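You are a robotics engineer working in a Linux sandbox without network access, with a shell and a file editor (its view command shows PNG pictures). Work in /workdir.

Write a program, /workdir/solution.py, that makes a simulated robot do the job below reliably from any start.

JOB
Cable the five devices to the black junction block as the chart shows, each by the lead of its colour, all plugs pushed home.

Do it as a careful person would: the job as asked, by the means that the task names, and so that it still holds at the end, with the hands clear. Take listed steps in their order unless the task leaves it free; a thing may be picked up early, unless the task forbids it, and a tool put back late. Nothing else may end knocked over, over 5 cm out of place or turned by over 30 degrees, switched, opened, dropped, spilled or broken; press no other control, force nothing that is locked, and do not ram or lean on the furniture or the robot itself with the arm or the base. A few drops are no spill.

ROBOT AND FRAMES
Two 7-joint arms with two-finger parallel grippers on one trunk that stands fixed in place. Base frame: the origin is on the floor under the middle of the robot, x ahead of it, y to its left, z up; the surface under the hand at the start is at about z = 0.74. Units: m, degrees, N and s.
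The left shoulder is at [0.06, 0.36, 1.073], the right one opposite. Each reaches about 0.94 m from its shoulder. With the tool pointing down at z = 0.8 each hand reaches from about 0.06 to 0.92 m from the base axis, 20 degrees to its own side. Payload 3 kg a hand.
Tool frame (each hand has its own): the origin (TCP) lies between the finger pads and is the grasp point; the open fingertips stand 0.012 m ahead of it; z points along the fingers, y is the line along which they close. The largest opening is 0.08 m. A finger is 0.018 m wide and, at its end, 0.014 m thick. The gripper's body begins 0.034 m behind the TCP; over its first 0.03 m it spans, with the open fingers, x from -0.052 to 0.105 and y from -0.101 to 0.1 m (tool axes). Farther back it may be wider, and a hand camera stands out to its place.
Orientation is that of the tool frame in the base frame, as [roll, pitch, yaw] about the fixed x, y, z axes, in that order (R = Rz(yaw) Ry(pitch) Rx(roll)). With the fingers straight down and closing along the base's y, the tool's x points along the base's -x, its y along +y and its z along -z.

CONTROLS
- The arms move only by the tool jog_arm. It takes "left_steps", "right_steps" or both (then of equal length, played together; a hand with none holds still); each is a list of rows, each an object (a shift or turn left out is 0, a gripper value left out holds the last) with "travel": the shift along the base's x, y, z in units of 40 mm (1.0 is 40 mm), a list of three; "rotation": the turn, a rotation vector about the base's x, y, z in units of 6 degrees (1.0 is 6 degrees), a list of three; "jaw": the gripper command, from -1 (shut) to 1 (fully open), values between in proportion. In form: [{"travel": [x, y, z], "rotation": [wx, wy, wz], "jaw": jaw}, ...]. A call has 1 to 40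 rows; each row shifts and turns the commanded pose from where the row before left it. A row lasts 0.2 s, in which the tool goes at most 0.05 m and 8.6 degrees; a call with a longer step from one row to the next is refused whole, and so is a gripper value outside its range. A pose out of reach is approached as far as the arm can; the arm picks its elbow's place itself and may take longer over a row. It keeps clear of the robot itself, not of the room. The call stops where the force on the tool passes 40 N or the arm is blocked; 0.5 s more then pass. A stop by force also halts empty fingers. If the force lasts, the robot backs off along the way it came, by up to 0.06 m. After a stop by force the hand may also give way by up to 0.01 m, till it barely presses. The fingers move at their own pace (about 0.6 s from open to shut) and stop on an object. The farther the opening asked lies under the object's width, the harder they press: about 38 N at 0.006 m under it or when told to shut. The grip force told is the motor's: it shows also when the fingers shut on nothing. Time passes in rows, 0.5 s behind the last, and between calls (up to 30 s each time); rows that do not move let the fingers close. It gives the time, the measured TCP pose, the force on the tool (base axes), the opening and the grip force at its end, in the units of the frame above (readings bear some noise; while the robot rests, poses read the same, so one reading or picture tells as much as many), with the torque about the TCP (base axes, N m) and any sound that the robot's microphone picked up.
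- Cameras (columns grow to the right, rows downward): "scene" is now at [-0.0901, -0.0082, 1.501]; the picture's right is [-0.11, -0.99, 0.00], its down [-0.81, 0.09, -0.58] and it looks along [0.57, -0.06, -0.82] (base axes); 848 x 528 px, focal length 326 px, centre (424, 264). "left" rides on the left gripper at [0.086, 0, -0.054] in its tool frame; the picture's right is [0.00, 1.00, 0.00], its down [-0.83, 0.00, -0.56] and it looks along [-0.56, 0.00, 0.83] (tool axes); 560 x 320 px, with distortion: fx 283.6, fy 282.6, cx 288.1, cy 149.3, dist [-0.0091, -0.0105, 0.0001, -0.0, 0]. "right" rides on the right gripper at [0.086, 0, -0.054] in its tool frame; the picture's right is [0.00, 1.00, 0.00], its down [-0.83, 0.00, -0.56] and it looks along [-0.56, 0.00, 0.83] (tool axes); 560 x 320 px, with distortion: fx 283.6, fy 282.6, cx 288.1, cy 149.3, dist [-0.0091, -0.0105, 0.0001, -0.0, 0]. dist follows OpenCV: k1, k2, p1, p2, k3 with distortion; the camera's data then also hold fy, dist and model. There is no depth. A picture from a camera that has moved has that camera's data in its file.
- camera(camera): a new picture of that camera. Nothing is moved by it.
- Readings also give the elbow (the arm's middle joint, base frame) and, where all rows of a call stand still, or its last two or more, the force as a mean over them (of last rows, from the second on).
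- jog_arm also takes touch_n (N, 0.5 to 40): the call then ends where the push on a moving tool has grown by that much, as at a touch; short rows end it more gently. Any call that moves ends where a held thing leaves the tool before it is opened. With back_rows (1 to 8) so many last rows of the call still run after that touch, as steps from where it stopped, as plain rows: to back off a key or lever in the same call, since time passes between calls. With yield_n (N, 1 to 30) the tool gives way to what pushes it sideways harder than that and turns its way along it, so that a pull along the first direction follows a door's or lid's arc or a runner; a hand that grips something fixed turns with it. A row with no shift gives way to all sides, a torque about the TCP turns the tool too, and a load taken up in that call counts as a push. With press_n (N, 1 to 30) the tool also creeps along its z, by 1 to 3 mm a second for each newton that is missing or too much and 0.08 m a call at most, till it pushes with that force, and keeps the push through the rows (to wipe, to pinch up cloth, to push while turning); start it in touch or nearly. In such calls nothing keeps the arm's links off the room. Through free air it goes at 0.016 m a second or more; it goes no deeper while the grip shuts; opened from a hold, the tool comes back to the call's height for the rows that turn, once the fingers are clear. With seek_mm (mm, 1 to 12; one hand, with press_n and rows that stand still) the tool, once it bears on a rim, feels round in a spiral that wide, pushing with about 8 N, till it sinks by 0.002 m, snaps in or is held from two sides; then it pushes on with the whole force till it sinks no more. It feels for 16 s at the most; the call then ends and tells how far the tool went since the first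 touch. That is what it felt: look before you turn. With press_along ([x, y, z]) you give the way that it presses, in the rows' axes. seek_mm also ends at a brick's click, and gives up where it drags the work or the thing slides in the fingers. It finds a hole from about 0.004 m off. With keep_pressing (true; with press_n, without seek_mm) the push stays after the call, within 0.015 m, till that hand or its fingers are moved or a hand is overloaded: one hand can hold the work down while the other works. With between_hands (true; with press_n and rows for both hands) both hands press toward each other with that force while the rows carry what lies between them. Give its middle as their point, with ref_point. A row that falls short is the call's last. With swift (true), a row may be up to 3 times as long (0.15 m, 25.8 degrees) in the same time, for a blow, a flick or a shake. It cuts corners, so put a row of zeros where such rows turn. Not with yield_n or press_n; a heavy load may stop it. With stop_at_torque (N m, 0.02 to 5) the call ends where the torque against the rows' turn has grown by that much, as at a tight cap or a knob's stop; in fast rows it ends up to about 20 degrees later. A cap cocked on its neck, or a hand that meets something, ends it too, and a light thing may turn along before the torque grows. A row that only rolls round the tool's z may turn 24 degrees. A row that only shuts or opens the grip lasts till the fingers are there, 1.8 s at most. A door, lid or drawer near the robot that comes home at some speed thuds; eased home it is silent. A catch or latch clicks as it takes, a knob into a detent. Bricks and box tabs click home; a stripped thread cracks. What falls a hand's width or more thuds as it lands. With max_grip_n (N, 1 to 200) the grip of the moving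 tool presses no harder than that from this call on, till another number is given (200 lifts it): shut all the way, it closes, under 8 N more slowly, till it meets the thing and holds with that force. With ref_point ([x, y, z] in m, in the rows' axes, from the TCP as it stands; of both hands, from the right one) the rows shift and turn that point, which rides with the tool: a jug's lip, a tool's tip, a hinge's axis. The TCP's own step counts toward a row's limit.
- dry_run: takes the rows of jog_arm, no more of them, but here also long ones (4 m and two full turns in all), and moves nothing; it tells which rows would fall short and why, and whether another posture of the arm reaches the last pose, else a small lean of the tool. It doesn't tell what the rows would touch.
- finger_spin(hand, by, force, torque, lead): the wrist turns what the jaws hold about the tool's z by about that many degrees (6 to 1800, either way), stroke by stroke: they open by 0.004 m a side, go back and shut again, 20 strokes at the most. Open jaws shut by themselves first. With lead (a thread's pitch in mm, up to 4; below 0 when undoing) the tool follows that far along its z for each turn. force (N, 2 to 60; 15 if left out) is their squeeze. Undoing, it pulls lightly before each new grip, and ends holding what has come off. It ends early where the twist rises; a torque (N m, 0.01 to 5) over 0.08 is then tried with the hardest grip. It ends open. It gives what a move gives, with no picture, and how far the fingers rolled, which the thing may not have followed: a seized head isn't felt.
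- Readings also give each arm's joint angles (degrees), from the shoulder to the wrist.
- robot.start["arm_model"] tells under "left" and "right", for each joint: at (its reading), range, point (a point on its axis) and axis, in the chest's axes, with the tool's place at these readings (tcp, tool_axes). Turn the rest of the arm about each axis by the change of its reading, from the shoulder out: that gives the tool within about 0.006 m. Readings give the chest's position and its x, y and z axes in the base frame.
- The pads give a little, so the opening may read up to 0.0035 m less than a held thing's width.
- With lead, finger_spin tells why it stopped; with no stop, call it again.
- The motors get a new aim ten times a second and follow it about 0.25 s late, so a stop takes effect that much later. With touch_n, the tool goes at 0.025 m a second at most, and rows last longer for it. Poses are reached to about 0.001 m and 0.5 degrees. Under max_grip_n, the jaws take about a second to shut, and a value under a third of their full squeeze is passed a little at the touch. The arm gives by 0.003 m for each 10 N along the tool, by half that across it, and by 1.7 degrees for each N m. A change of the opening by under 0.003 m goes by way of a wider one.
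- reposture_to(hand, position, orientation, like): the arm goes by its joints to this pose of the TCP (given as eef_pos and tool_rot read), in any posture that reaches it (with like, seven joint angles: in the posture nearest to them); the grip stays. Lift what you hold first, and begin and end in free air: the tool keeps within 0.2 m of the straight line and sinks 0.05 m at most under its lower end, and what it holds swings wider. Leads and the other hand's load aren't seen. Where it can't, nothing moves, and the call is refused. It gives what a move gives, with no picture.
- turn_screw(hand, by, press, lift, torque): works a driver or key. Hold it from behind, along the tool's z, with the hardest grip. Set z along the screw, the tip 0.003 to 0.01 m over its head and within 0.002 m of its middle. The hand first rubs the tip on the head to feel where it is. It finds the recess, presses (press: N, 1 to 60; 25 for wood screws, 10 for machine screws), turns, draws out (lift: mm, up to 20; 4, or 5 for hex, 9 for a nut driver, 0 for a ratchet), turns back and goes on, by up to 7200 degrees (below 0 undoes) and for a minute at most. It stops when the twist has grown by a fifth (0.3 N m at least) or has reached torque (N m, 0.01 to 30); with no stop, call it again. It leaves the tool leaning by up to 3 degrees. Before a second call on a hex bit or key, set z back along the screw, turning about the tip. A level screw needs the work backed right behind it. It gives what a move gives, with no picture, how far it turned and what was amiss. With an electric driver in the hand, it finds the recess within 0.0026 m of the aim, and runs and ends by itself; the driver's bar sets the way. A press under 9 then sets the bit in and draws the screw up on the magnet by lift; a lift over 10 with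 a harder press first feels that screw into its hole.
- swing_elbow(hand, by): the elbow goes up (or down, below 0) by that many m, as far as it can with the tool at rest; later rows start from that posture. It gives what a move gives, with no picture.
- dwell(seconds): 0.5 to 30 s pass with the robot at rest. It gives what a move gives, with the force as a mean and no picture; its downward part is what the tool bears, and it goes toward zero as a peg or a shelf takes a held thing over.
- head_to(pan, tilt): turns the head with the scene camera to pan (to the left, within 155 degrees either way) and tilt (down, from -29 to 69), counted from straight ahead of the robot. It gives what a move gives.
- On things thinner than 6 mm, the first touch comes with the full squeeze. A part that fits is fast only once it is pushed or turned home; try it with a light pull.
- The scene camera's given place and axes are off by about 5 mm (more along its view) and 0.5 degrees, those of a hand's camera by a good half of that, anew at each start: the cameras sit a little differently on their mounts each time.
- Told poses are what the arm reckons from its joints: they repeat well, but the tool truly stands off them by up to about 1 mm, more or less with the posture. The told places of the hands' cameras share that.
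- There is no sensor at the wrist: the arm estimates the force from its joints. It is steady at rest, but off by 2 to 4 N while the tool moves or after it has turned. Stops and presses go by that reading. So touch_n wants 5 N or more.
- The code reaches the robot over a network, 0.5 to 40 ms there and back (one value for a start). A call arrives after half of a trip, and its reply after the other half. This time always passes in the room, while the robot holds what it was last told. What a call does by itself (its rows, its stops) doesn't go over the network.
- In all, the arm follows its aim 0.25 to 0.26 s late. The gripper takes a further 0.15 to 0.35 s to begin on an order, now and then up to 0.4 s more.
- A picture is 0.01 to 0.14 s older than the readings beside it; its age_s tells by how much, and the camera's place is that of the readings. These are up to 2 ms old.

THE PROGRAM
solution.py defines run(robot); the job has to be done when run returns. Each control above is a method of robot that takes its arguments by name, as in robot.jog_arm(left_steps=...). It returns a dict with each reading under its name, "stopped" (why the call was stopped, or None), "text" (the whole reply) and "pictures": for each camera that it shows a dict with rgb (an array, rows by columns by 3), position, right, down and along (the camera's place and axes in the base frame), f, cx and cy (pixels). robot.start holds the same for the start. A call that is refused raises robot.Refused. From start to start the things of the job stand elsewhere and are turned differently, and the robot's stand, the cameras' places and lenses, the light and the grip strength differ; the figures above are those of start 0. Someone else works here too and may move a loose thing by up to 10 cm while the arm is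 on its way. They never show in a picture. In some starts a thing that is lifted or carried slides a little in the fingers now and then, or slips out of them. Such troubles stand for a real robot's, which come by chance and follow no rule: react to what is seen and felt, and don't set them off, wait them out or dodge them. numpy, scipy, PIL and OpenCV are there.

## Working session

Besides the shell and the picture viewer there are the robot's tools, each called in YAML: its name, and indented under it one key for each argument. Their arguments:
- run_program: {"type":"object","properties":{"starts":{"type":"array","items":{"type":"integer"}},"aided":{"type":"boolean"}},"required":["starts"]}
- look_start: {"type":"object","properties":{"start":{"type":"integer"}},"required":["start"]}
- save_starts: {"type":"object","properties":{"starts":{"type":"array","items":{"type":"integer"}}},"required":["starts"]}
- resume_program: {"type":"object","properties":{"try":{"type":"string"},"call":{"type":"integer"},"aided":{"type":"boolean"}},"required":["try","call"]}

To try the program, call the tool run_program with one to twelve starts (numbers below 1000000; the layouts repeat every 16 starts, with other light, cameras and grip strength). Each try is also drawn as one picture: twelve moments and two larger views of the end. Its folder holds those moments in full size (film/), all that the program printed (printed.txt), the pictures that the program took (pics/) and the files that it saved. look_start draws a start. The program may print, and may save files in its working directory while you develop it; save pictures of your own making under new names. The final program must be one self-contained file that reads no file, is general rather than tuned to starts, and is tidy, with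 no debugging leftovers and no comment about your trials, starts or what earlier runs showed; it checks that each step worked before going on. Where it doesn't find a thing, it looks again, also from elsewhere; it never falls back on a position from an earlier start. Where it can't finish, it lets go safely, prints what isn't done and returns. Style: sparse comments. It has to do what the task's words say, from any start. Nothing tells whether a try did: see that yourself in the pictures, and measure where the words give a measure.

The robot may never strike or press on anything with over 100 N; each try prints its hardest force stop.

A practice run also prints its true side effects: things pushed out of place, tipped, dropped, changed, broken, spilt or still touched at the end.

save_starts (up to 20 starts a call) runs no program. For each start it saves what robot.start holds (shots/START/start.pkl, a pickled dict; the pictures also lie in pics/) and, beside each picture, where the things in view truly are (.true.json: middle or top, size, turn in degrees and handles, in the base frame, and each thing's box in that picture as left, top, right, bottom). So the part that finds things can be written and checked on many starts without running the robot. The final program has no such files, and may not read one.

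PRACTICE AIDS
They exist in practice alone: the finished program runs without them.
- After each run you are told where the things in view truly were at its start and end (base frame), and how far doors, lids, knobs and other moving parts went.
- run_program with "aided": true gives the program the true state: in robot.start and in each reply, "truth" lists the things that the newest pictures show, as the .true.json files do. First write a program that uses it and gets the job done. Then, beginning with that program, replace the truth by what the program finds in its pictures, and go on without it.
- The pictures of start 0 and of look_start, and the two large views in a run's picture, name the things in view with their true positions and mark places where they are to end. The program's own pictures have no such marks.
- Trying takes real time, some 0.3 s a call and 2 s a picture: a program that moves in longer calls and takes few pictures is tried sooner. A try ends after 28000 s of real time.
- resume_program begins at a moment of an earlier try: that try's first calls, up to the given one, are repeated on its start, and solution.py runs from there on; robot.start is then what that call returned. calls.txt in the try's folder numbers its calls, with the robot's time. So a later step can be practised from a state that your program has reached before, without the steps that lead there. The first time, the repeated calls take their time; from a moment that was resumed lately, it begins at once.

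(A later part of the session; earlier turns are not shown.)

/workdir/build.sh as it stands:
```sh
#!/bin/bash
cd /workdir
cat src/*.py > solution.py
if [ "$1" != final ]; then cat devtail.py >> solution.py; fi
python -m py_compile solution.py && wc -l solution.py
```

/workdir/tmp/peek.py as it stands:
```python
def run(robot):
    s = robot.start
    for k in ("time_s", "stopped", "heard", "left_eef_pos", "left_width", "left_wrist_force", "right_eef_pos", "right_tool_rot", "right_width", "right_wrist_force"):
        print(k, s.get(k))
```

resume_program:
  try: "030_start56"
  call: 110

```text
start 56: the program ran to its end; ended at 168 s after 0 calls; force stops 0; side effects: none; picture: runs/039_start56/film.png
truly, at the start (base frame, m): orange lead middle [0.471, 0.007, 0.744]; orange plug middle [0.451, 0.277, 0.747], turned -178.0 degrees; orange plug middle [0.475, -0.265, 0.747], turned 180.0 degrees; green lead middle [0.297, -0.179, 0.743]; green plug middle [0.279, 0.093, 0.747], turned -176.0 degrees; green plug middle [0.315, -0.45, 0.747], turned -176.0 degrees; purple lead middle [0.344, -0.149, 0.743]; purple plug middle [0.318, 0.122, 0.747], turned -174.0 degrees; purple plug middle [0.371, -0.42, 0.747], turned -174.0 degrees; yellow lead middle [0.524, 0.012, 0.743]; yellow plug middle [0.517, 0.284, 0.747], turned -179.0 degrees; yellow plug middle [0.53, -0.26, 0.747], turned -179.0 degrees; black lead middle [0.457, -0.078, 0.743]; black plug middle [0.396, 0.184, 0.747], turned -171.0 degrees; black plug middle [0.519, -0.34, 0.747], turned -179.0 degrees; cabling chart middle [0.817, -0.09, 0.918], turned -99.0 degrees
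truly, at the end (base frame, m): orange lead middle [0.297, 0.262, 0.743]; orange plug middle [0.312, 0.532, 0.747], turned 164.0 degrees; green lead middle [0.365, 0.258, 0.743]; green plug middle [0.364, 0.531, 0.748], turned -180.0 degrees; purple lead middle [0.319, -0.371, 0.743]; purple plug middle [0.318, -0.642, 0.747], turned -180.0 degrees; yellow lead middle [0.524, 0.012, 0.743]; yellow plug middle [0.53, -0.26, 0.747], turned -179.0 degrees; black lead middle [0.39, -0.367, 0.743]; black plug middle [0.391, -0.639, 0.747], turned -180.0 degrees; cabling chart middle [0.817, -0.09, 0.918], turned -99.0 degrees
time_s 167.6
stopped None
heard None
left_eef_pos [0.3885, -0.1075, 0.7575]
left_width 0.0273
left_wrist_force [0.8, -0.7, 2.4]
right_eef_pos [0.3803, -0.6467, 0.7551]
right_tool_rot [-180.0, 19.9, -166.2]
right_width 0.0657
right_wrist_force [-0.3, 1.6, 1.3]
```

resume_program:
  try: "030_start62"
  call: 67

```text
start 62: the program ran to its end; ended at 111 s after 0 calls; force stops 0; side effects: none; picture: runs/040_start62/film.png
truly, at the start (base frame, m): orange lead middle [0.487, -0.09, 0.744]; orange plug middle [0.501, 0.181, 0.748], turned 177.0 degrees; orange plug middle [0.469, -0.362, 0.747], turned 177.0 degrees; green lead middle [0.287, -0.022, 0.743]; green plug middle [0.294, 0.25, 0.747], turned 179.0 degrees; green plug middle [0.281, -0.294, 0.747], turned 179.0 degrees; purple lead middle [0.5, 0.095, 0.743]; purple plug middle [0.471, 0.365, 0.747], turned -172.0 degrees; purple plug middle [0.527, -0.175, 0.747], turned -174.0 degrees; yellow lead middle [0.438, 0.01, 0.743]; yellow plug middle [0.402, 0.275, 0.75], turned -161.0 degrees; yellow plug middle [0.419, -0.26, 0.747], turned 174.0 degrees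; black lead middle [0.368, 0.133, 0.743]; black plug middle [0.408, 0.402, 0.747], turned 171.0 degrees; black plug middle [0.328, -0.136, 0.747], turned 172.0 degrees; cabling chart middle [0.823, 0.069, 0.918], turned -108.0 degrees
truly, at the end (base frame, m): orange lead middle [0.487, -0.09, 0.744]; green plug middle [0.308, 0.097, 0.748], turned 179.0 degrees; purple lead middle [0.5, 0.095, 0.743]; purple plug middle [0.527, -0.175, 0.747], turned -174.0 degrees; yellow lead middle [0.375, -0.262, 0.743]; yellow plug middle [0.374, -0.534, 0.747], turned -180.0 degrees; black lead middle [0.319, -0.262, 0.743]; black plug middle [0.32, -0.533, 0.747], turned -180.0 degrees
time_s 111.0
stopped None
heard None
left_eef_pos [0.3734, 0.0041, 0.7535]
left_width 0.0267
left_wrist_force [-0.5, -1.8, 0.3]
right_eef_pos [0.3742, -0.5248, 0.7541]
right_tool_rot [180.0, 4.2, 90.1]
right_width 0.0275
right_wrist_force [-0.4, -0.6, -1.1]
```

```bash
cd /workdir && ./build.sh final
```

```text
1317 solution.py
```

```bash
cd /workdir && cp tmp/peek.py solution.py
```

```text
(no output)
```

resume_program:
  try: "030_start56"
  call: 121

```text
start 56: the program ran to its end; ended at 190 s after 0 calls; force stops 0; side effects: none; picture: runs/041_start56/film.png
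truly, at the start (base frame, m): orange lead middle [0.471, 0.007, 0.744]; orange plug middle [0.451, 0.277, 0.747], turned -178.0 degrees; orange plug middle [0.475, -0.265, 0.747], turned 180.0 degrees; green lead middle [0.297, -0.179, 0.743]; green plug middle [0.279, 0.093, 0.747], turned -176.0 degrees; green plug middle [0.315, -0.45, 0.747], turned -176.0 degrees; purple lead middle [0.344, -0.149, 0.743]; purple plug middle [0.318, 0.122, 0.747], turned -174.0 degrees; purple plug middle [0.371, -0.42, 0.747], turned -174.0 degrees; yellow lead middle [0.524, 0.012, 0.743]; yellow plug middle [0.517, 0.284, 0.747], turned -179.0 degrees; yellow plug middle [0.53, -0.26, 0.747], turned -179.0 degrees; black lead middle [0.457, -0.078, 0.743]; black plug middle [0.396, 0.184, 0.747], turned -171.0 degrees; black plug middle [0.519, -0.34, 0.747], turned -179.0 degrees; cabling chart middle [0.817, -0.09, 0.918], turned -99.0 degrees
truly, at the end (base frame, m): orange lead middle [0.297, 0.262, 0.743]; orange plug middle [0.309, -0.009, 0.747], turned 180.0 degrees; green lead middle [0.365, 0.258, 0.743]; green plug middle [0.364, 0.531, 0.748], turned -180.0 degrees; green plug middle [0.366, -0.014, 0.748], turned -180.0 degrees; purple lead middle [0.319, -0.371, 0.743]; purple plug middle [0.32, -0.1, 0.747], turned -180.0 degrees; yellow lead middle [0.524, 0.012, 0.743]; yellow plug middle [0.517, 0.284, 0.747], turned -179.0 degrees; yellow plug middle [0.53, -0.26, 0.747], turned -179.0 degrees; black lead middle [0.39, -0.367, 0.743]; black plug middle [0.389, -0.096, 0.747], turned 180.0 degrees; cabling chart middle [0.817, -0.09, 0.918], turned -99.0 degrees
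time_s 190.4
stopped None
heard None
left_eef_pos [0.4871, 0.284, 0.8594]
left_width 0.0798
left_wrist_force [-0.2, -4.4, -2.3]
right_eef_pos [0.5186, -0.2649, 0.7555]
right_tool_rot [180.0, 26.2, -171.9]
right_width 0.0664
right_wrist_force [-0.3, -0.7, -1.1]
```

resume_program:
  try: "030_start62"
  call: 91

```text
start 62: the program ran to its end; ended at 158 s after 0 calls; force stops 0; side effects: none; picture: runs/042_start62/film.png
truly, at the start (base frame, m): orange lead middle [0.487, -0.09, 0.744]; orange plug middle [0.501, 0.181, 0.748], turned 177.0 degrees; orange plug middle [0.469, -0.362, 0.747], turned 177.0 degrees; green lead middle [0.287, -0.022, 0.743]; green plug middle [0.294, 0.25, 0.747], turned 179.0 degrees; green plug middle [0.281, -0.294, 0.747], turned 179.0 degrees; purple lead middle [0.5, 0.095, 0.743]; purple plug middle [0.471, 0.365, 0.747], turned -172.0 degrees; purple plug middle [0.527, -0.175, 0.747], turned -174.0 degrees; yellow lead middle [0.438, 0.01, 0.743]; yellow plug middle [0.402, 0.275, 0.75], turned -161.0 degrees; yellow plug middle [0.419, -0.26, 0.747], turned 174.0 degrees; black lead middle [0.368, 0.133, 0.743]; black plug middle [0.408, 0.402, 0.747], turned 171.0 degrees; black plug middle [0.328, -0.136, 0.747], turned 172.0 degrees; cabling chart middle [0.823, 0.069, 0.918], turned -108.0 degrees
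truly, at the end (base frame, m): orange lead middle [0.416, 0.366, 0.743]; orange plug middle [0.416, 0.637, 0.747], turned -179.0 degrees; orange plug middle [0.414, 0.094, 0.747], turned -180.0 degrees; green lead middle [0.314, 0.369, 0.743]; green plug middle [0.317, 0.64, 0.748], turned -179.0 degrees; green plug middle [0.308, 0.097, 0.748], turned 179.0 degrees; purple lead middle [0.5, 0.095, 0.743]; purple plug middle [0.472, 0.366, 0.748], turned -172.0 degrees; purple plug middle [0.526, -0.175, 0.748], turned -174.0 degrees; yellow lead middle [0.375, -0.262, 0.743]; yellow plug middle [0.373, 0.009, 0.747], turned -179.0 degrees; yellow plug middle [0.374, -0.534, 0.747], turned -180.0 degrees; black lead middle [0.319, -0.262, 0.743]; black plug middle [0.318, 0.01, 0.747], turned -179.0 degrees; black plug middle [0.32, -0.533, 0.747], turned -180.0 degrees
time_s 158.0
stopped None
heard None
left_eef_pos [0.3629, 0.3546, 1.0553]
left_width 0.0799
left_wrist_force [1.7, 0.7, 0.3]
right_eef_pos [0.3642, -0.2458, 1.0546]
right_tool_rot [-179.8, -15.1, 179.7]
right_width 0.0799
right_wrist_force [-1.2, -0.9, 1.2]
```

```bash
cd /workdir && ./build.sh final
```

```text
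1317 solution.py
```

```bash
cd /workdir && cp tmp/peek.py solution.py
```

```text
(no output)
```

resume_program:
  try: "030_start56"
  call: 128

```text
start 56: the program ran to its end; ended at 205 s after 0 calls; force stops 0; side effects: io yellow lead a is still touched; io yellow lead b is still touched; picture: runs/043_start56/film.png
truly, at the start (base frame, m): orange lead middle [0.471, 0.007, 0.744]; orange plug middle [0.451, 0.277, 0.747], turned -178.0 degrees; orange plug middle [0.475, -0.265, 0.747], turned 180.0 degrees; green lead middle [0.297, -0.179, 0.743]; green plug middle [0.279, 0.093, 0.747], turned -176.0 degrees; green plug middle [0.315, -0.45, 0.747], turned -176.0 degrees; purple lead middle [0.344, -0.149, 0.743]; purple plug middle [0.318, 0.122, 0.747], turned -174.0 degrees; purple plug middle [0.371, -0.42, 0.747], turned -174.0 degrees; yellow lead middle [0.524, 0.012, 0.743]; yellow plug middle [0.517, 0.284, 0.747], turned -179.0 degrees; yellow plug middle [0.53, -0.26, 0.747], turned -179.0 degrees; black lead middle [0.457, -0.078, 0.743]; black plug middle [0.396, 0.184, 0.747], turned -171.0 degrees; black plug middle [0.519, -0.34, 0.747], turned -179.0 degrees; cabling chart middle [0.817, -0.09, 0.918], turned -99.0 degrees
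truly, at the end (base frame, m): orange lead middle [0.297, 0.262, 0.743]; green lead middle [0.365, 0.258, 0.743]; purple lead middle [0.319, -0.371, 0.743]; purple plug middle [0.32, -0.1, 0.747], turned -180.0 degrees; yellow lead middle [0.434, -0.372, 0.746]; yellow plug middle [0.431, -0.105, 0.758], turned -176.0 degrees; yellow plug middle [0.431, -0.64, 0.757], turned 179.0 degrees; black lead middle [0.39, -0.367, 0.743]; black plug middle [0.389, -0.096, 0.747], turned 180.0 degrees; black plug middle [0.391, -0.639, 0.747], turned -180.0 degrees; cabling chart middle [0.817, -0.09, 0.918], turned -99.0 degrees
time_s 205.3
stopped None
heard None
left_eef_pos [0.4206, -0.0979, 0.7646]
left_width 0.0456
left_wrist_force [-1.6, 1.6, -0.1]
right_eef_pos [0.4166, -0.6475, 0.7652]
right_tool_rot [179.8, 26.0, -173.1]
right_width 0.0456
right_wrist_force [-0.1, 0.1, -1.0]
```

resume_program:
  try: "030_start62"
  call: 108

```text
start 62: the program ran to its end; ended at 185 s after 0 calls; force stops 0; side effects: io purple lead a is still touched; io purple lead b is still touched; picture: runs/044_start62/film.png
truly, at the start (base frame, m): orange lead middle [0.487, -0.09, 0.744]; orange plug middle [0.501, 0.181, 0.748], turned 177.0 degrees; orange plug middle [0.469, -0.362, 0.747], turned 177.0 degrees; green lead middle [0.287, -0.022, 0.743]; green plug middle [0.294, 0.25, 0.747], turned 179.0 degrees; green plug middle [0.281, -0.294, 0.747], turned 179.0 degrees; purple lead middle [0.5, 0.095, 0.743]; purple plug middle [0.471, 0.365, 0.747], turned -172.0 degrees; purple plug middle [0.527, -0.175, 0.747], turned -174.0 degrees; yellow lead middle [0.438, 0.01, 0.743]; yellow plug middle [0.402, 0.275, 0.75], turned -161.0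 degrees; yellow plug middle [0.419, -0.26, 0.747], turned 174.0 degrees; black lead middle [0.368, 0.133, 0.743]; black plug middle [0.408, 0.402, 0.747], turned 171.0 degrees; black plug middle [0.328, -0.136, 0.747], turned 172.0 degrees; cabling chart middle [0.823, 0.069, 0.918], turned -108.0 degrees
truly, at the end (base frame, m): orange lead middle [0.416, 0.366, 0.743]; orange plug middle [0.416, 0.637, 0.747], turned -179.0 degrees; orange plug middle [0.414, 0.094, 0.747], turned -180.0 degrees; green lead middle [0.314, 0.369, 0.743]; green plug middle [0.317, 0.64, 0.748], turned -179.0 degrees; green plug middle [0.308, 0.097, 0.748], turned 179.0 degrees; purple lead middle [0.43, -0.261, 0.746]; purple plug middle [0.429, 0.006, 0.757], turned -180.0 degrees; purple plug middle [0.431, -0.529, 0.758], turned 179.0 degrees; yellow lead middle [0.375, -0.262, 0.743]; yellow plug middle [0.373, 0.009, 0.747], turned -179.0 degrees; yellow plug middle [0.374, -0.534, 0.747], turned -180.0 degrees; black lead middle [0.319, -0.262, 0.743]; black plug middle [0.318, 0.01, 0.747], turned -179.0 degrees; black plug middle [0.32, -0.533, 0.747], turned -180.0 degrees; cabling chart middle [0.823, 0.069, 0.918], turned -108.0 degrees
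time_s 184.7
stopped None
heard None
left_eef_pos [0.4281, 0.0123, 0.7716]
left_width 0.0454
left_wrist_force [-0.2, 0.4, 1.7]
right_eef_pos [0.4182, -0.5352, 0.7652]
right_tool_rot [179.9, 19.9, -172.8]
right_width 0.0456
right_wrist_force [1.1, -1.7, 0.6]
```

```bash
cd /workdir && ./build.sh final
```

```text
1317 solution.py
```

```bash
cd /workdir && cp tmp/peek.py solution.py
```

```text
(no output)
```

resume_program:
  try: "030_start62"
  call: 109

```text
start 62: the program ran to its end; ended at 186 s after 0 calls; force stops 0; side effects: io purple lead a is still touched; io purple lead b is still touched; picture: runs/045_start62/film.png
truly, at the start (base frame, m): orange lead middle [0.487, -0.09, 0.744]; orange plug middle [0.501, 0.181, 0.748], turned 177.0 degrees; orange plug middle [0.469, -0.362, 0.747], turned 177.0 degrees; green lead middle [0.287, -0.022, 0.743]; green plug middle [0.294, 0.25, 0.747], turned 179.0 degrees; green plug middle [0.281, -0.294, 0.747], turned 179.0 degrees; purple lead middle [0.5, 0.095, 0.743]; purple plug middle [0.471, 0.365, 0.747], turned -172.0 degrees; purple plug middle [0.527, -0.175, 0.747], turned -174.0 degrees; yellow lead middle [0.438, 0.01, 0.743]; yellow plug middle [0.402, 0.275, 0.75], turned -161.0 degrees; yellow plug middle [0.419, -0.26, 0.747], turned 174.0 degrees; black lead middle [0.368, 0.133, 0.743]; black plug middle [0.408, 0.402, 0.747], turned 171.0 degrees; black plug middle [0.328, -0.136, 0.747], turned 172.0 degrees; cabling chart middle [0.823, 0.069, 0.918], turned -108.0 degrees
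truly, at the end (base frame, m): orange lead middle [0.416, 0.366, 0.743]; green lead middle [0.314, 0.369, 0.743]; green plug middle [0.308, 0.097, 0.748], turned 179.0 degrees; purple lead middle [0.43, -0.261, 0.745]; purple plug middle [0.429, 0.006, 0.757], turned -180.0 degrees; purple plug middle [0.432, -0.529, 0.748], turned 179.0 degrees; yellow lead middle [0.375, -0.262, 0.743]; yellow plug middle [0.374, -0.534, 0.747], turned -180.0 degrees; black lead middle [0.319, -0.262, 0.743]; black plug middle [0.318, 0.01, 0.747], turned -179.0 degrees; black plug middle [0.32, -0.533, 0.747], turned -180.0 degrees; cabling chart middle [0.823, 0.069, 0.918], turned -108.0 degrees
time_s 185.6
stopped None
heard None
left_eef_pos [0.428, 0.0122, 0.7719]
left_width 0.0454
left_wrist_force [0.1, -0.1, 1.7]
right_eef_pos [0.4186, -0.5354, 0.7551]
right_tool_rot [-179.7, 19.9, -172.6]
right_width 0.0456
right_wrist_force [0.6, -0.2, 0.1]
```

resume_program:
  try: "030_start56"
  call: 130

```text
start 56: the program ran to its end; ended at 207 s after 0 calls; force stops 0; side effects: io yellow lead a is still touched; io yellow lead b is still touched; picture: runs/046_start56/film.png
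truly, at the start (base frame, m): orange lead middle [0.471, 0.007, 0.744]; orange plug middle [0.451, 0.277, 0.747], turned -178.0 degrees; orange plug middle [0.475, -0.265, 0.747], turned 180.0 degrees; green lead middle [0.297, -0.179, 0.743]; green plug middle [0.279, 0.093, 0.747], turned -176.0 degrees; green plug middle [0.315, -0.45, 0.747], turned -176.0 degrees; purple lead middle [0.344, -0.149, 0.743]; purple plug middle [0.318, 0.122, 0.747], turned -174.0 degrees; purple plug middle [0.371, -0.42, 0.747], turned -174.0 degrees; yellow lead middle [0.524, 0.012, 0.743]; yellow plug middle [0.517, 0.284, 0.747], turned -179.0 degrees; yellow plug middle [0.53, -0.26, 0.747], turned -179.0 degrees; black lead middle [0.457, -0.078, 0.743]; black plug middle [0.396, 0.184, 0.747], turned -171.0 degrees; black plug middle [0.519, -0.34, 0.747], turned -179.0 degrees; cabling chart middle [0.817, -0.09, 0.918], turned -99.0 degrees
truly, at the end (base frame, m): orange lead middle [0.297, 0.262, 0.743]; green lead middle [0.365, 0.258, 0.743]; purple lead middle [0.319, -0.371, 0.743]; purple plug middle [0.32, -0.1, 0.747], turned -180.0 degrees; purple plug middle [0.318, -0.642, 0.747], turned -180.0 degrees; yellow lead middle [0.434, -0.372, 0.743]; yellow plug middle [0.431, -0.105, 0.748], turned -176.0 degrees; yellow plug middle [0.431, -0.64, 0.747], turned 179.0 degrees; black lead middle [0.39, -0.367, 0.743]; black plug middle [0.389, -0.096, 0.747], turned 180.0 degrees; black plug middle [0.391, -0.639, 0.747], turned -180.0 degrees; cabling chart middle [0.817, -0.09, 0.918], turned -99.0 degrees
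time_s 207.2
stopped None
heard None
left_eef_pos [0.4206, -0.0981, 0.7548]
left_width 0.0456
left_wrist_force [0.2, -0.6, 0.6]
right_eef_pos [0.4167, -0.6472, 0.7555]
right_tool_rot [179.8, 26.0, -173.1]
right_width 0.0456
right_wrist_force [0.8, 0.3, 1.2]
```

```bash
cd /workdir && ./build.sh final
```

```text
1317 solution.py
```

```bash
cd /workdir && cp tmp/peek.py solution.py
```

```text
(no output)
```

resume_program:
  try: "030_start62"
  call: 111

```text
start 62: the program ran to its end; ended at 188 s after 0 calls; force stops 0; side effects: none; picture: runs/047_start62/film.png
truly, at the start (base frame, m): orange lead middle [0.487, -0.09, 0.744]; orange plug middle [0.501, 0.181, 0.748], turned 177.0 degrees; orange plug middle [0.469, -0.362, 0.747], turned 177.0 degrees; green lead middle [0.287, -0.022, 0.743]; green plug middle [0.294, 0.25, 0.747], turned 179.0 degrees; green plug middle [0.281, -0.294, 0.747], turned 179.0 degrees; purple lead middle [0.5, 0.095, 0.743]; purple plug middle [0.471, 0.365, 0.747], turned -172.0 degrees; purple plug middle [0.527, -0.175, 0.747], turned -174.0 degrees; yellow lead middle [0.438, 0.01, 0.743]; yellow plug middle [0.402, 0.275, 0.75], turned -161.0 degrees; yellow plug middle [0.419, -0.26, 0.747], turned 174.0 degrees; black lead middle [0.368, 0.133, 0.743]; black plug middle [0.408, 0.402, 0.747], turned 171.0 degrees; black plug middle [0.328, -0.136, 0.747], turned 172.0 degrees; cabling chart middle [0.823, 0.069, 0.918], turned -108.0 degrees
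truly, at the end (base frame, m): orange lead middle [0.416, 0.366, 0.743]; green lead middle [0.314, 0.369, 0.743]; green plug middle [0.308, 0.097, 0.748], turned 179.0 degrees; purple lead middle [0.43, -0.264, 0.743]; purple plug middle [0.429, 0.007, 0.747], turned -180.0 degrees; purple plug middle [0.431, -0.536, 0.747], turned 178.0 degrees; yellow lead middle [0.375, -0.262, 0.743]; yellow plug middle [0.374, -0.534, 0.747], turned -180.0 degrees; black lead middle [0.319, -0.262, 0.743]; black plug middle [0.318, 0.01, 0.747], turned -179.0 degrees; black plug middle [0.32, -0.533, 0.747], turned -180.0 degrees; cabling chart middle [0.823, 0.069, 0.918], turned -108.0 degrees
time_s 187.7
stopped None
heard None
left_eef_pos [0.428, 0.0129, 0.7623]
left_width 0.0656
left_wrist_force [0.1, 1.3, -1.7]
right_eef_pos [0.4186, -0.5351, 0.7551]
right_tool_rot [-179.6, 19.8, -172.6]
right_width 0.0656
right_wrist_force [0.6, 0.1, 0.1]
```

resume_program:
  try: "030_start56"
  call: 132

```text
start 56: the program ran to its end; ended at 210 s after 0 calls; force stops 0; side effects: none; picture: runs/048_start56/film.png
truly, at the start (base frame, m): orange lead middle [0.471, 0.007, 0.744]; orange plug middle [0.451, 0.277, 0.747], turned -178.0 degrees; orange plug middle [0.475, -0.265, 0.747], turned 180.0 degrees; green lead middle [0.297, -0.179, 0.743]; green plug middle [0.279, 0.093, 0.747], turned -176.0 degrees; green plug middle [0.315, -0.45, 0.747], turned -176.0 degrees; purple lead middle [0.344, -0.149, 0.743]; purple plug middle [0.318, 0.122, 0.747], turned -174.0 degrees; purple plug middle [0.371, -0.42, 0.747], turned -174.0 degrees; yellow lead middle [0.524, 0.012, 0.743]; yellow plug middle [0.517, 0.284, 0.747], turned -179.0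 degrees; yellow plug middle [0.53, -0.26, 0.747], turned -179.0 degrees; black lead middle [0.457, -0.078, 0.743]; black plug middle [0.396, 0.184, 0.747], turned -171.0 degrees; black plug middle [0.519, -0.34, 0.747], turned -179.0 degrees; cabling chart middle [0.817, -0.09, 0.918], turned -99.0 degrees
truly, at the end (base frame, m): orange lead middle [0.297, 0.262, 0.743]; orange plug middle [0.312, 0.532, 0.747], turned 164.0 degrees; orange plug middle [0.309, -0.009, 0.747], turned 180.0 degrees; green lead middle [0.365, 0.258, 0.743]; green plug middle [0.364, 0.531, 0.748], turned -180.0 degrees; green plug middle [0.366, -0.014, 0.748], turned -180.0 degrees; purple lead middle [0.319, -0.371, 0.743]; purple plug middle [0.32, -0.1, 0.747], turned -180.0 degrees; yellow lead middle [0.434, -0.376, 0.743]; yellow plug middle [0.43, -0.105, 0.747], turned -176.0 degrees; yellow plug middle [0.43, -0.648, 0.747], turned 179.0 degrees; black lead middle [0.39, -0.367, 0.743]; black plug middle [0.389, -0.096, 0.747], turned 180.0 degrees; black plug middle [0.391, -0.639, 0.747], turned -180.0 degrees; cabling chart middle [0.817, -0.09, 0.918], turned -99.0 degrees
time_s 210.2
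stopped None
heard None
left_eef_pos [0.3955, 0.0541, 0.9358]
left_width 0.0796
left_wrist_force [0.4, -2.3, 0.2]
right_eef_pos [0.397, -0.5421, 0.916]
right_tool_rot [179.7, 11.6, -175.5]
right_width 0.0796
right_wrist_force [-1.3, -0.4, -0.3]
```

```bash
cd /workdir && ./build.sh final
```

```text
1317 solution.py
```

```bash
cd /workdir && cat >> tmp/peek.py <<'E'
    print(s["text"][:700])
    print(s["left_joint angles"], s["right_joint angles"], s["left_elbow"], s["right_elbow"])
E
cp tmp/peek.py solution.py
```

```text
(no output)
```

resume_program:
  try: "030_start62"
  call: 112

```text
start 62: the program ran to its end; ended at 192 s after 0 calls; force stops 1, the hardest at 40 N; side effects: none; picture: runs/049_start62/film.png
truly, at the start (base frame, m): orange lead middle [0.487, -0.09, 0.744]; orange plug middle [0.501, 0.181, 0.748], turned 177.0 degrees; orange plug middle [0.469, -0.362, 0.747], turned 177.0 degrees; green lead middle [0.287, -0.022, 0.743]; green plug middle [0.294, 0.25, 0.747], turned 179.0 degrees; green plug middle [0.281, -0.294, 0.747], turned 179.0 degrees; purple lead middle [0.5, 0.095, 0.743]; purple plug middle [0.471, 0.365, 0.747], turned -172.0 degrees; purple plug middle [0.527, -0.175, 0.747], turned -174.0 degrees; yellow lead middle [0.438, 0.01, 0.743]; yellow plug middle [0.402, 0.275, 0.75], turned -161.0 degrees; yellow plug middle [0.419, -0.26, 0.747], turned 174.0 degrees; black lead middle [0.368, 0.133, 0.743]; black plug middle [0.408, 0.402, 0.747], turned 171.0 degrees; black plug middle [0.328, -0.136, 0.747], turned 172.0 degrees; cabling chart middle [0.823, 0.069, 0.918], turned -108.0 degrees
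truly, at the end (base frame, m): orange lead middle [0.416, 0.366, 0.743]; orange plug middle [0.416, 0.637, 0.747], turned -179.0 degrees; orange plug middle [0.414, 0.094, 0.747], turned -180.0 degrees; green lead middle [0.314, 0.369, 0.743]; green plug middle [0.308, 0.097, 0.748], turned 179.0 degrees; purple lead middle [0.429, -0.265, 0.743]; purple plug middle [0.429, 0.006, 0.747], turned -180.0 degrees; purple plug middle [0.432, -0.537, 0.747], turned 179.0 degrees; yellow lead middle [0.375, -0.262, 0.743]; yellow plug middle [0.373, 0.009, 0.747], turned -179.0 degrees; yellow plug middle [0.374, -0.534, 0.747], turned -180.0 degrees; black lead middle [0.319, -0.262, 0.743]; black plug middle [0.318, 0.01, 0.747], turned -179.0 degrees; black plug middle [0.32, -0.533, 0.747], turned -180.0 degrees; cabling chart middle [0.823, 0.069, 0.918], turned -108.0 degrees
time_s 192.3
stopped None
heard None
left_eef_pos [0.4061, 0.1273, 0.9114]
left_width 0.0799
left_wrist_force [0.2, -1.6, -0.9]
right_eef_pos [0.4005, -0.4445, 0.9064]
right_tool_rot [179.5, 9.4, -175.1]
right_width 0.0799
right_wrist_force [-1.6, -0.3, -1.3]
time_s: 192.3
left_eef_pos: [0.4061, 0.1273, 0.9114]
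left_tool_rot: [-176.7, 3.1, -179.7]
left_wrist_force: [0.2, -1.6, -0.9]
left_ft_torque: [0.28, -0.03, -0.06]
left_width: 0.0799
left_grasp_force: 0.0
left_joint angles: [73.0, -9.0, -41.3, 155.5, -10.3, 27.3, 41.0]
left_elbow: [0.1159, 0.365, 1.395]
right_eef_pos: [0.4005, -0.4445, 0.9064]
right_tool_rot: [179.5, 9.4, -175.1]
right_wrist_force: [-1.6, -0.3, -1.3]
right_ft_torque: [0.08, -0.13, 0.18]
right_width: 0.0799
right_grasp_force: 0.0
right_joint angles: [49.5, 13.8, -75.8, 141.1, -143.9, -32.5, 119.9]
right_elbow: [0.183, -0.3389, 1.3752]
right hand out of reach, approached as far as the arm can: row 5 (row 5: joint 6, 7 at its en
[73.0, -9.0, -41.3, 155.5, -10.3, 27.3, 41.0] [49.5, 13.8, -75.8, 141.1, -143.9, -32.5, 119.9] [0.1159, 0.365, 1.395] [0.183, -0.3389, 1.3752]
```

resume_program:
  try: "030_start56"
  call: 134

```text
start 56: the program ran to its end; ended at 214 s after 0 calls; force stops 0; side effects: none; picture: runs/050_start56/film.png
truly, at the start (base frame, m): orange lead middle [0.471, 0.007, 0.744]; orange plug middle [0.451, 0.277, 0.747], turned -178.0 degrees; orange plug middle [0.475, -0.265, 0.747], turned 180.0 degrees; green lead middle [0.297, -0.179, 0.743]; green plug middle [0.279, 0.093, 0.747], turned -176.0 degrees; green plug middle [0.315, -0.45, 0.747], turned -176.0 degrees; purple lead middle [0.344, -0.149, 0.743]; purple plug middle [0.318, 0.122, 0.747], turned -174.0 degrees; purple plug middle [0.371, -0.42, 0.747], turned -174.0 degrees; yellow lead middle [0.524, 0.012, 0.743]; yellow plug middle [0.517, 0.284, 0.747], turned -179.0 degrees; yellow plug middle [0.53, -0.26, 0.747], turned -179.0 degrees; black lead middle [0.457, -0.078, 0.743]; black plug middle [0.396, 0.184, 0.747], turned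 -171.0 degrees; black plug middle [0.519, -0.34, 0.747], turned -179.0 degrees; cabling chart middle [0.817, -0.09, 0.918], turned -99.0 degrees
truly, at the end (base frame, m): orange lead middle [0.297, 0.262, 0.743]; orange plug middle [0.312, 0.532, 0.747], turned 164.0 degrees; orange plug middle [0.309, -0.009, 0.747], turned 180.0 degrees; green lead middle [0.365, 0.258, 0.743]; green plug middle [0.364, 0.531, 0.748], turned -180.0 degrees; green plug middle [0.366, -0.014, 0.748], turned -180.0 degrees; purple lead middle [0.319, -0.371, 0.743]; purple plug middle [0.32, -0.1, 0.747], turned -180.0 degrees; yellow lead middle [0.434, -0.376, 0.743]; yellow plug middle [0.43, -0.105, 0.747], turned -176.0 degrees; yellow plug middle [0.43, -0.648, 0.747], turned 179.0 degrees; black lead middle [0.39, -0.367, 0.743]; black plug middle [0.389, -0.096, 0.747], turned 180.0 degrees; black plug middle [0.391, -0.639, 0.747], turned -180.0 degrees
time_s 213.9
stopped None
heard None
left_eef_pos [0.3645, 0.2432, 1.0553]
left_width 0.0796
left_wrist_force [1.5, -1.2, -0.5]
right_eef_pos [0.3973, -0.5421, 0.9167]
right_tool_rot [179.7, 11.6, -175.5]
right_width 0.0796
right_wrist_force [-0.6, -0.4, 0.5]
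time_s: 213.9
left_eef_pos: [0.3645, 0.2432, 1.0553]
left_tool_rot: [-179.9, -14.8, 179.8]
left_wrist_force: [1.5, -1.2, -0.5]
left_ft_torque: [0.06, 0.1, 0.01]
left_width: 0.0796
left_grasp_force: 0.0
left_joint angles: [7.4, -30.3, 10.1, 148.3, 9.2, 76.3, 12.0]
left_elbow: [-0.0299, 0.3568, 1.387]
right_eef_pos: [0.3973, -0.5421, 0.9167]
right_tool_rot: [179.7, 11.6, -175.5]
right_wrist_force: [-0.6, -0.4, 0.5]
right_ft_torque: [-0.1, -0.19, 0.14]
right_width: 0.0796
right_grasp_force: 0.0
right_joint angles: [-9.1, 9.0, -28.9, 133.1, -156.7, -32.6, 119.1]
right_elbow: [0.173, -0.4182, 1.374]
chest position: [-0.0001, -0.0, 1.0729]
chest axes: [[1.0, 0.0, 0.0], [0.0, 1.0, 0.0], [0.0, 0.0, 
[7.4, -30.3, 10.1, 148.3, 9.2, 76.3, 12.0] [-9.1, 9.0, -28.9, 133.1, -156.7, -32.6, 119.1] [-0.0299, 0.3568, 1.387] [0.173, -0.4182, 1.374]
```

```bash
cd /workdir && ./build.sh final
```

```text
1317 solution.py
```

```bash
cd /workdir && ./build.sh final && cp solution.py tmp/solution_v31.py && tail -22 solution.py
```

```text
1317 solution.py
    def let_go(self):
        for hand in HANDS:
            pos, rot = self.arms.aim[hand]
            if 0.001 < self.arms.width(hand) < 0.05:
                self.lower(hand, (np.append(pos[:2], TABLE + 0.025), rot))
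                self.arms.move({hand: [self.arms.width(hand) + 0.016, (pos + 0.1 * UP, rot)]})


def run(robot):
    job = Job(robot)
    try:
        if job.learn_layout():
            job.work()
    except robot.Refused as refusal:
        print("A move was refused:", refusal)
        job.let_go()
    if not job.ends:
        print("Not done: the sockets or the chart could not be made out, so no lead is plugged in.")
    for colour, pair in (job.ends or {}).items():
        for socket in pair:
            if not socket.home or socket.doubtful:
                print(f"Not done: the {colour} lead's {'block' if socket.on_block else 'device'} end.")
```

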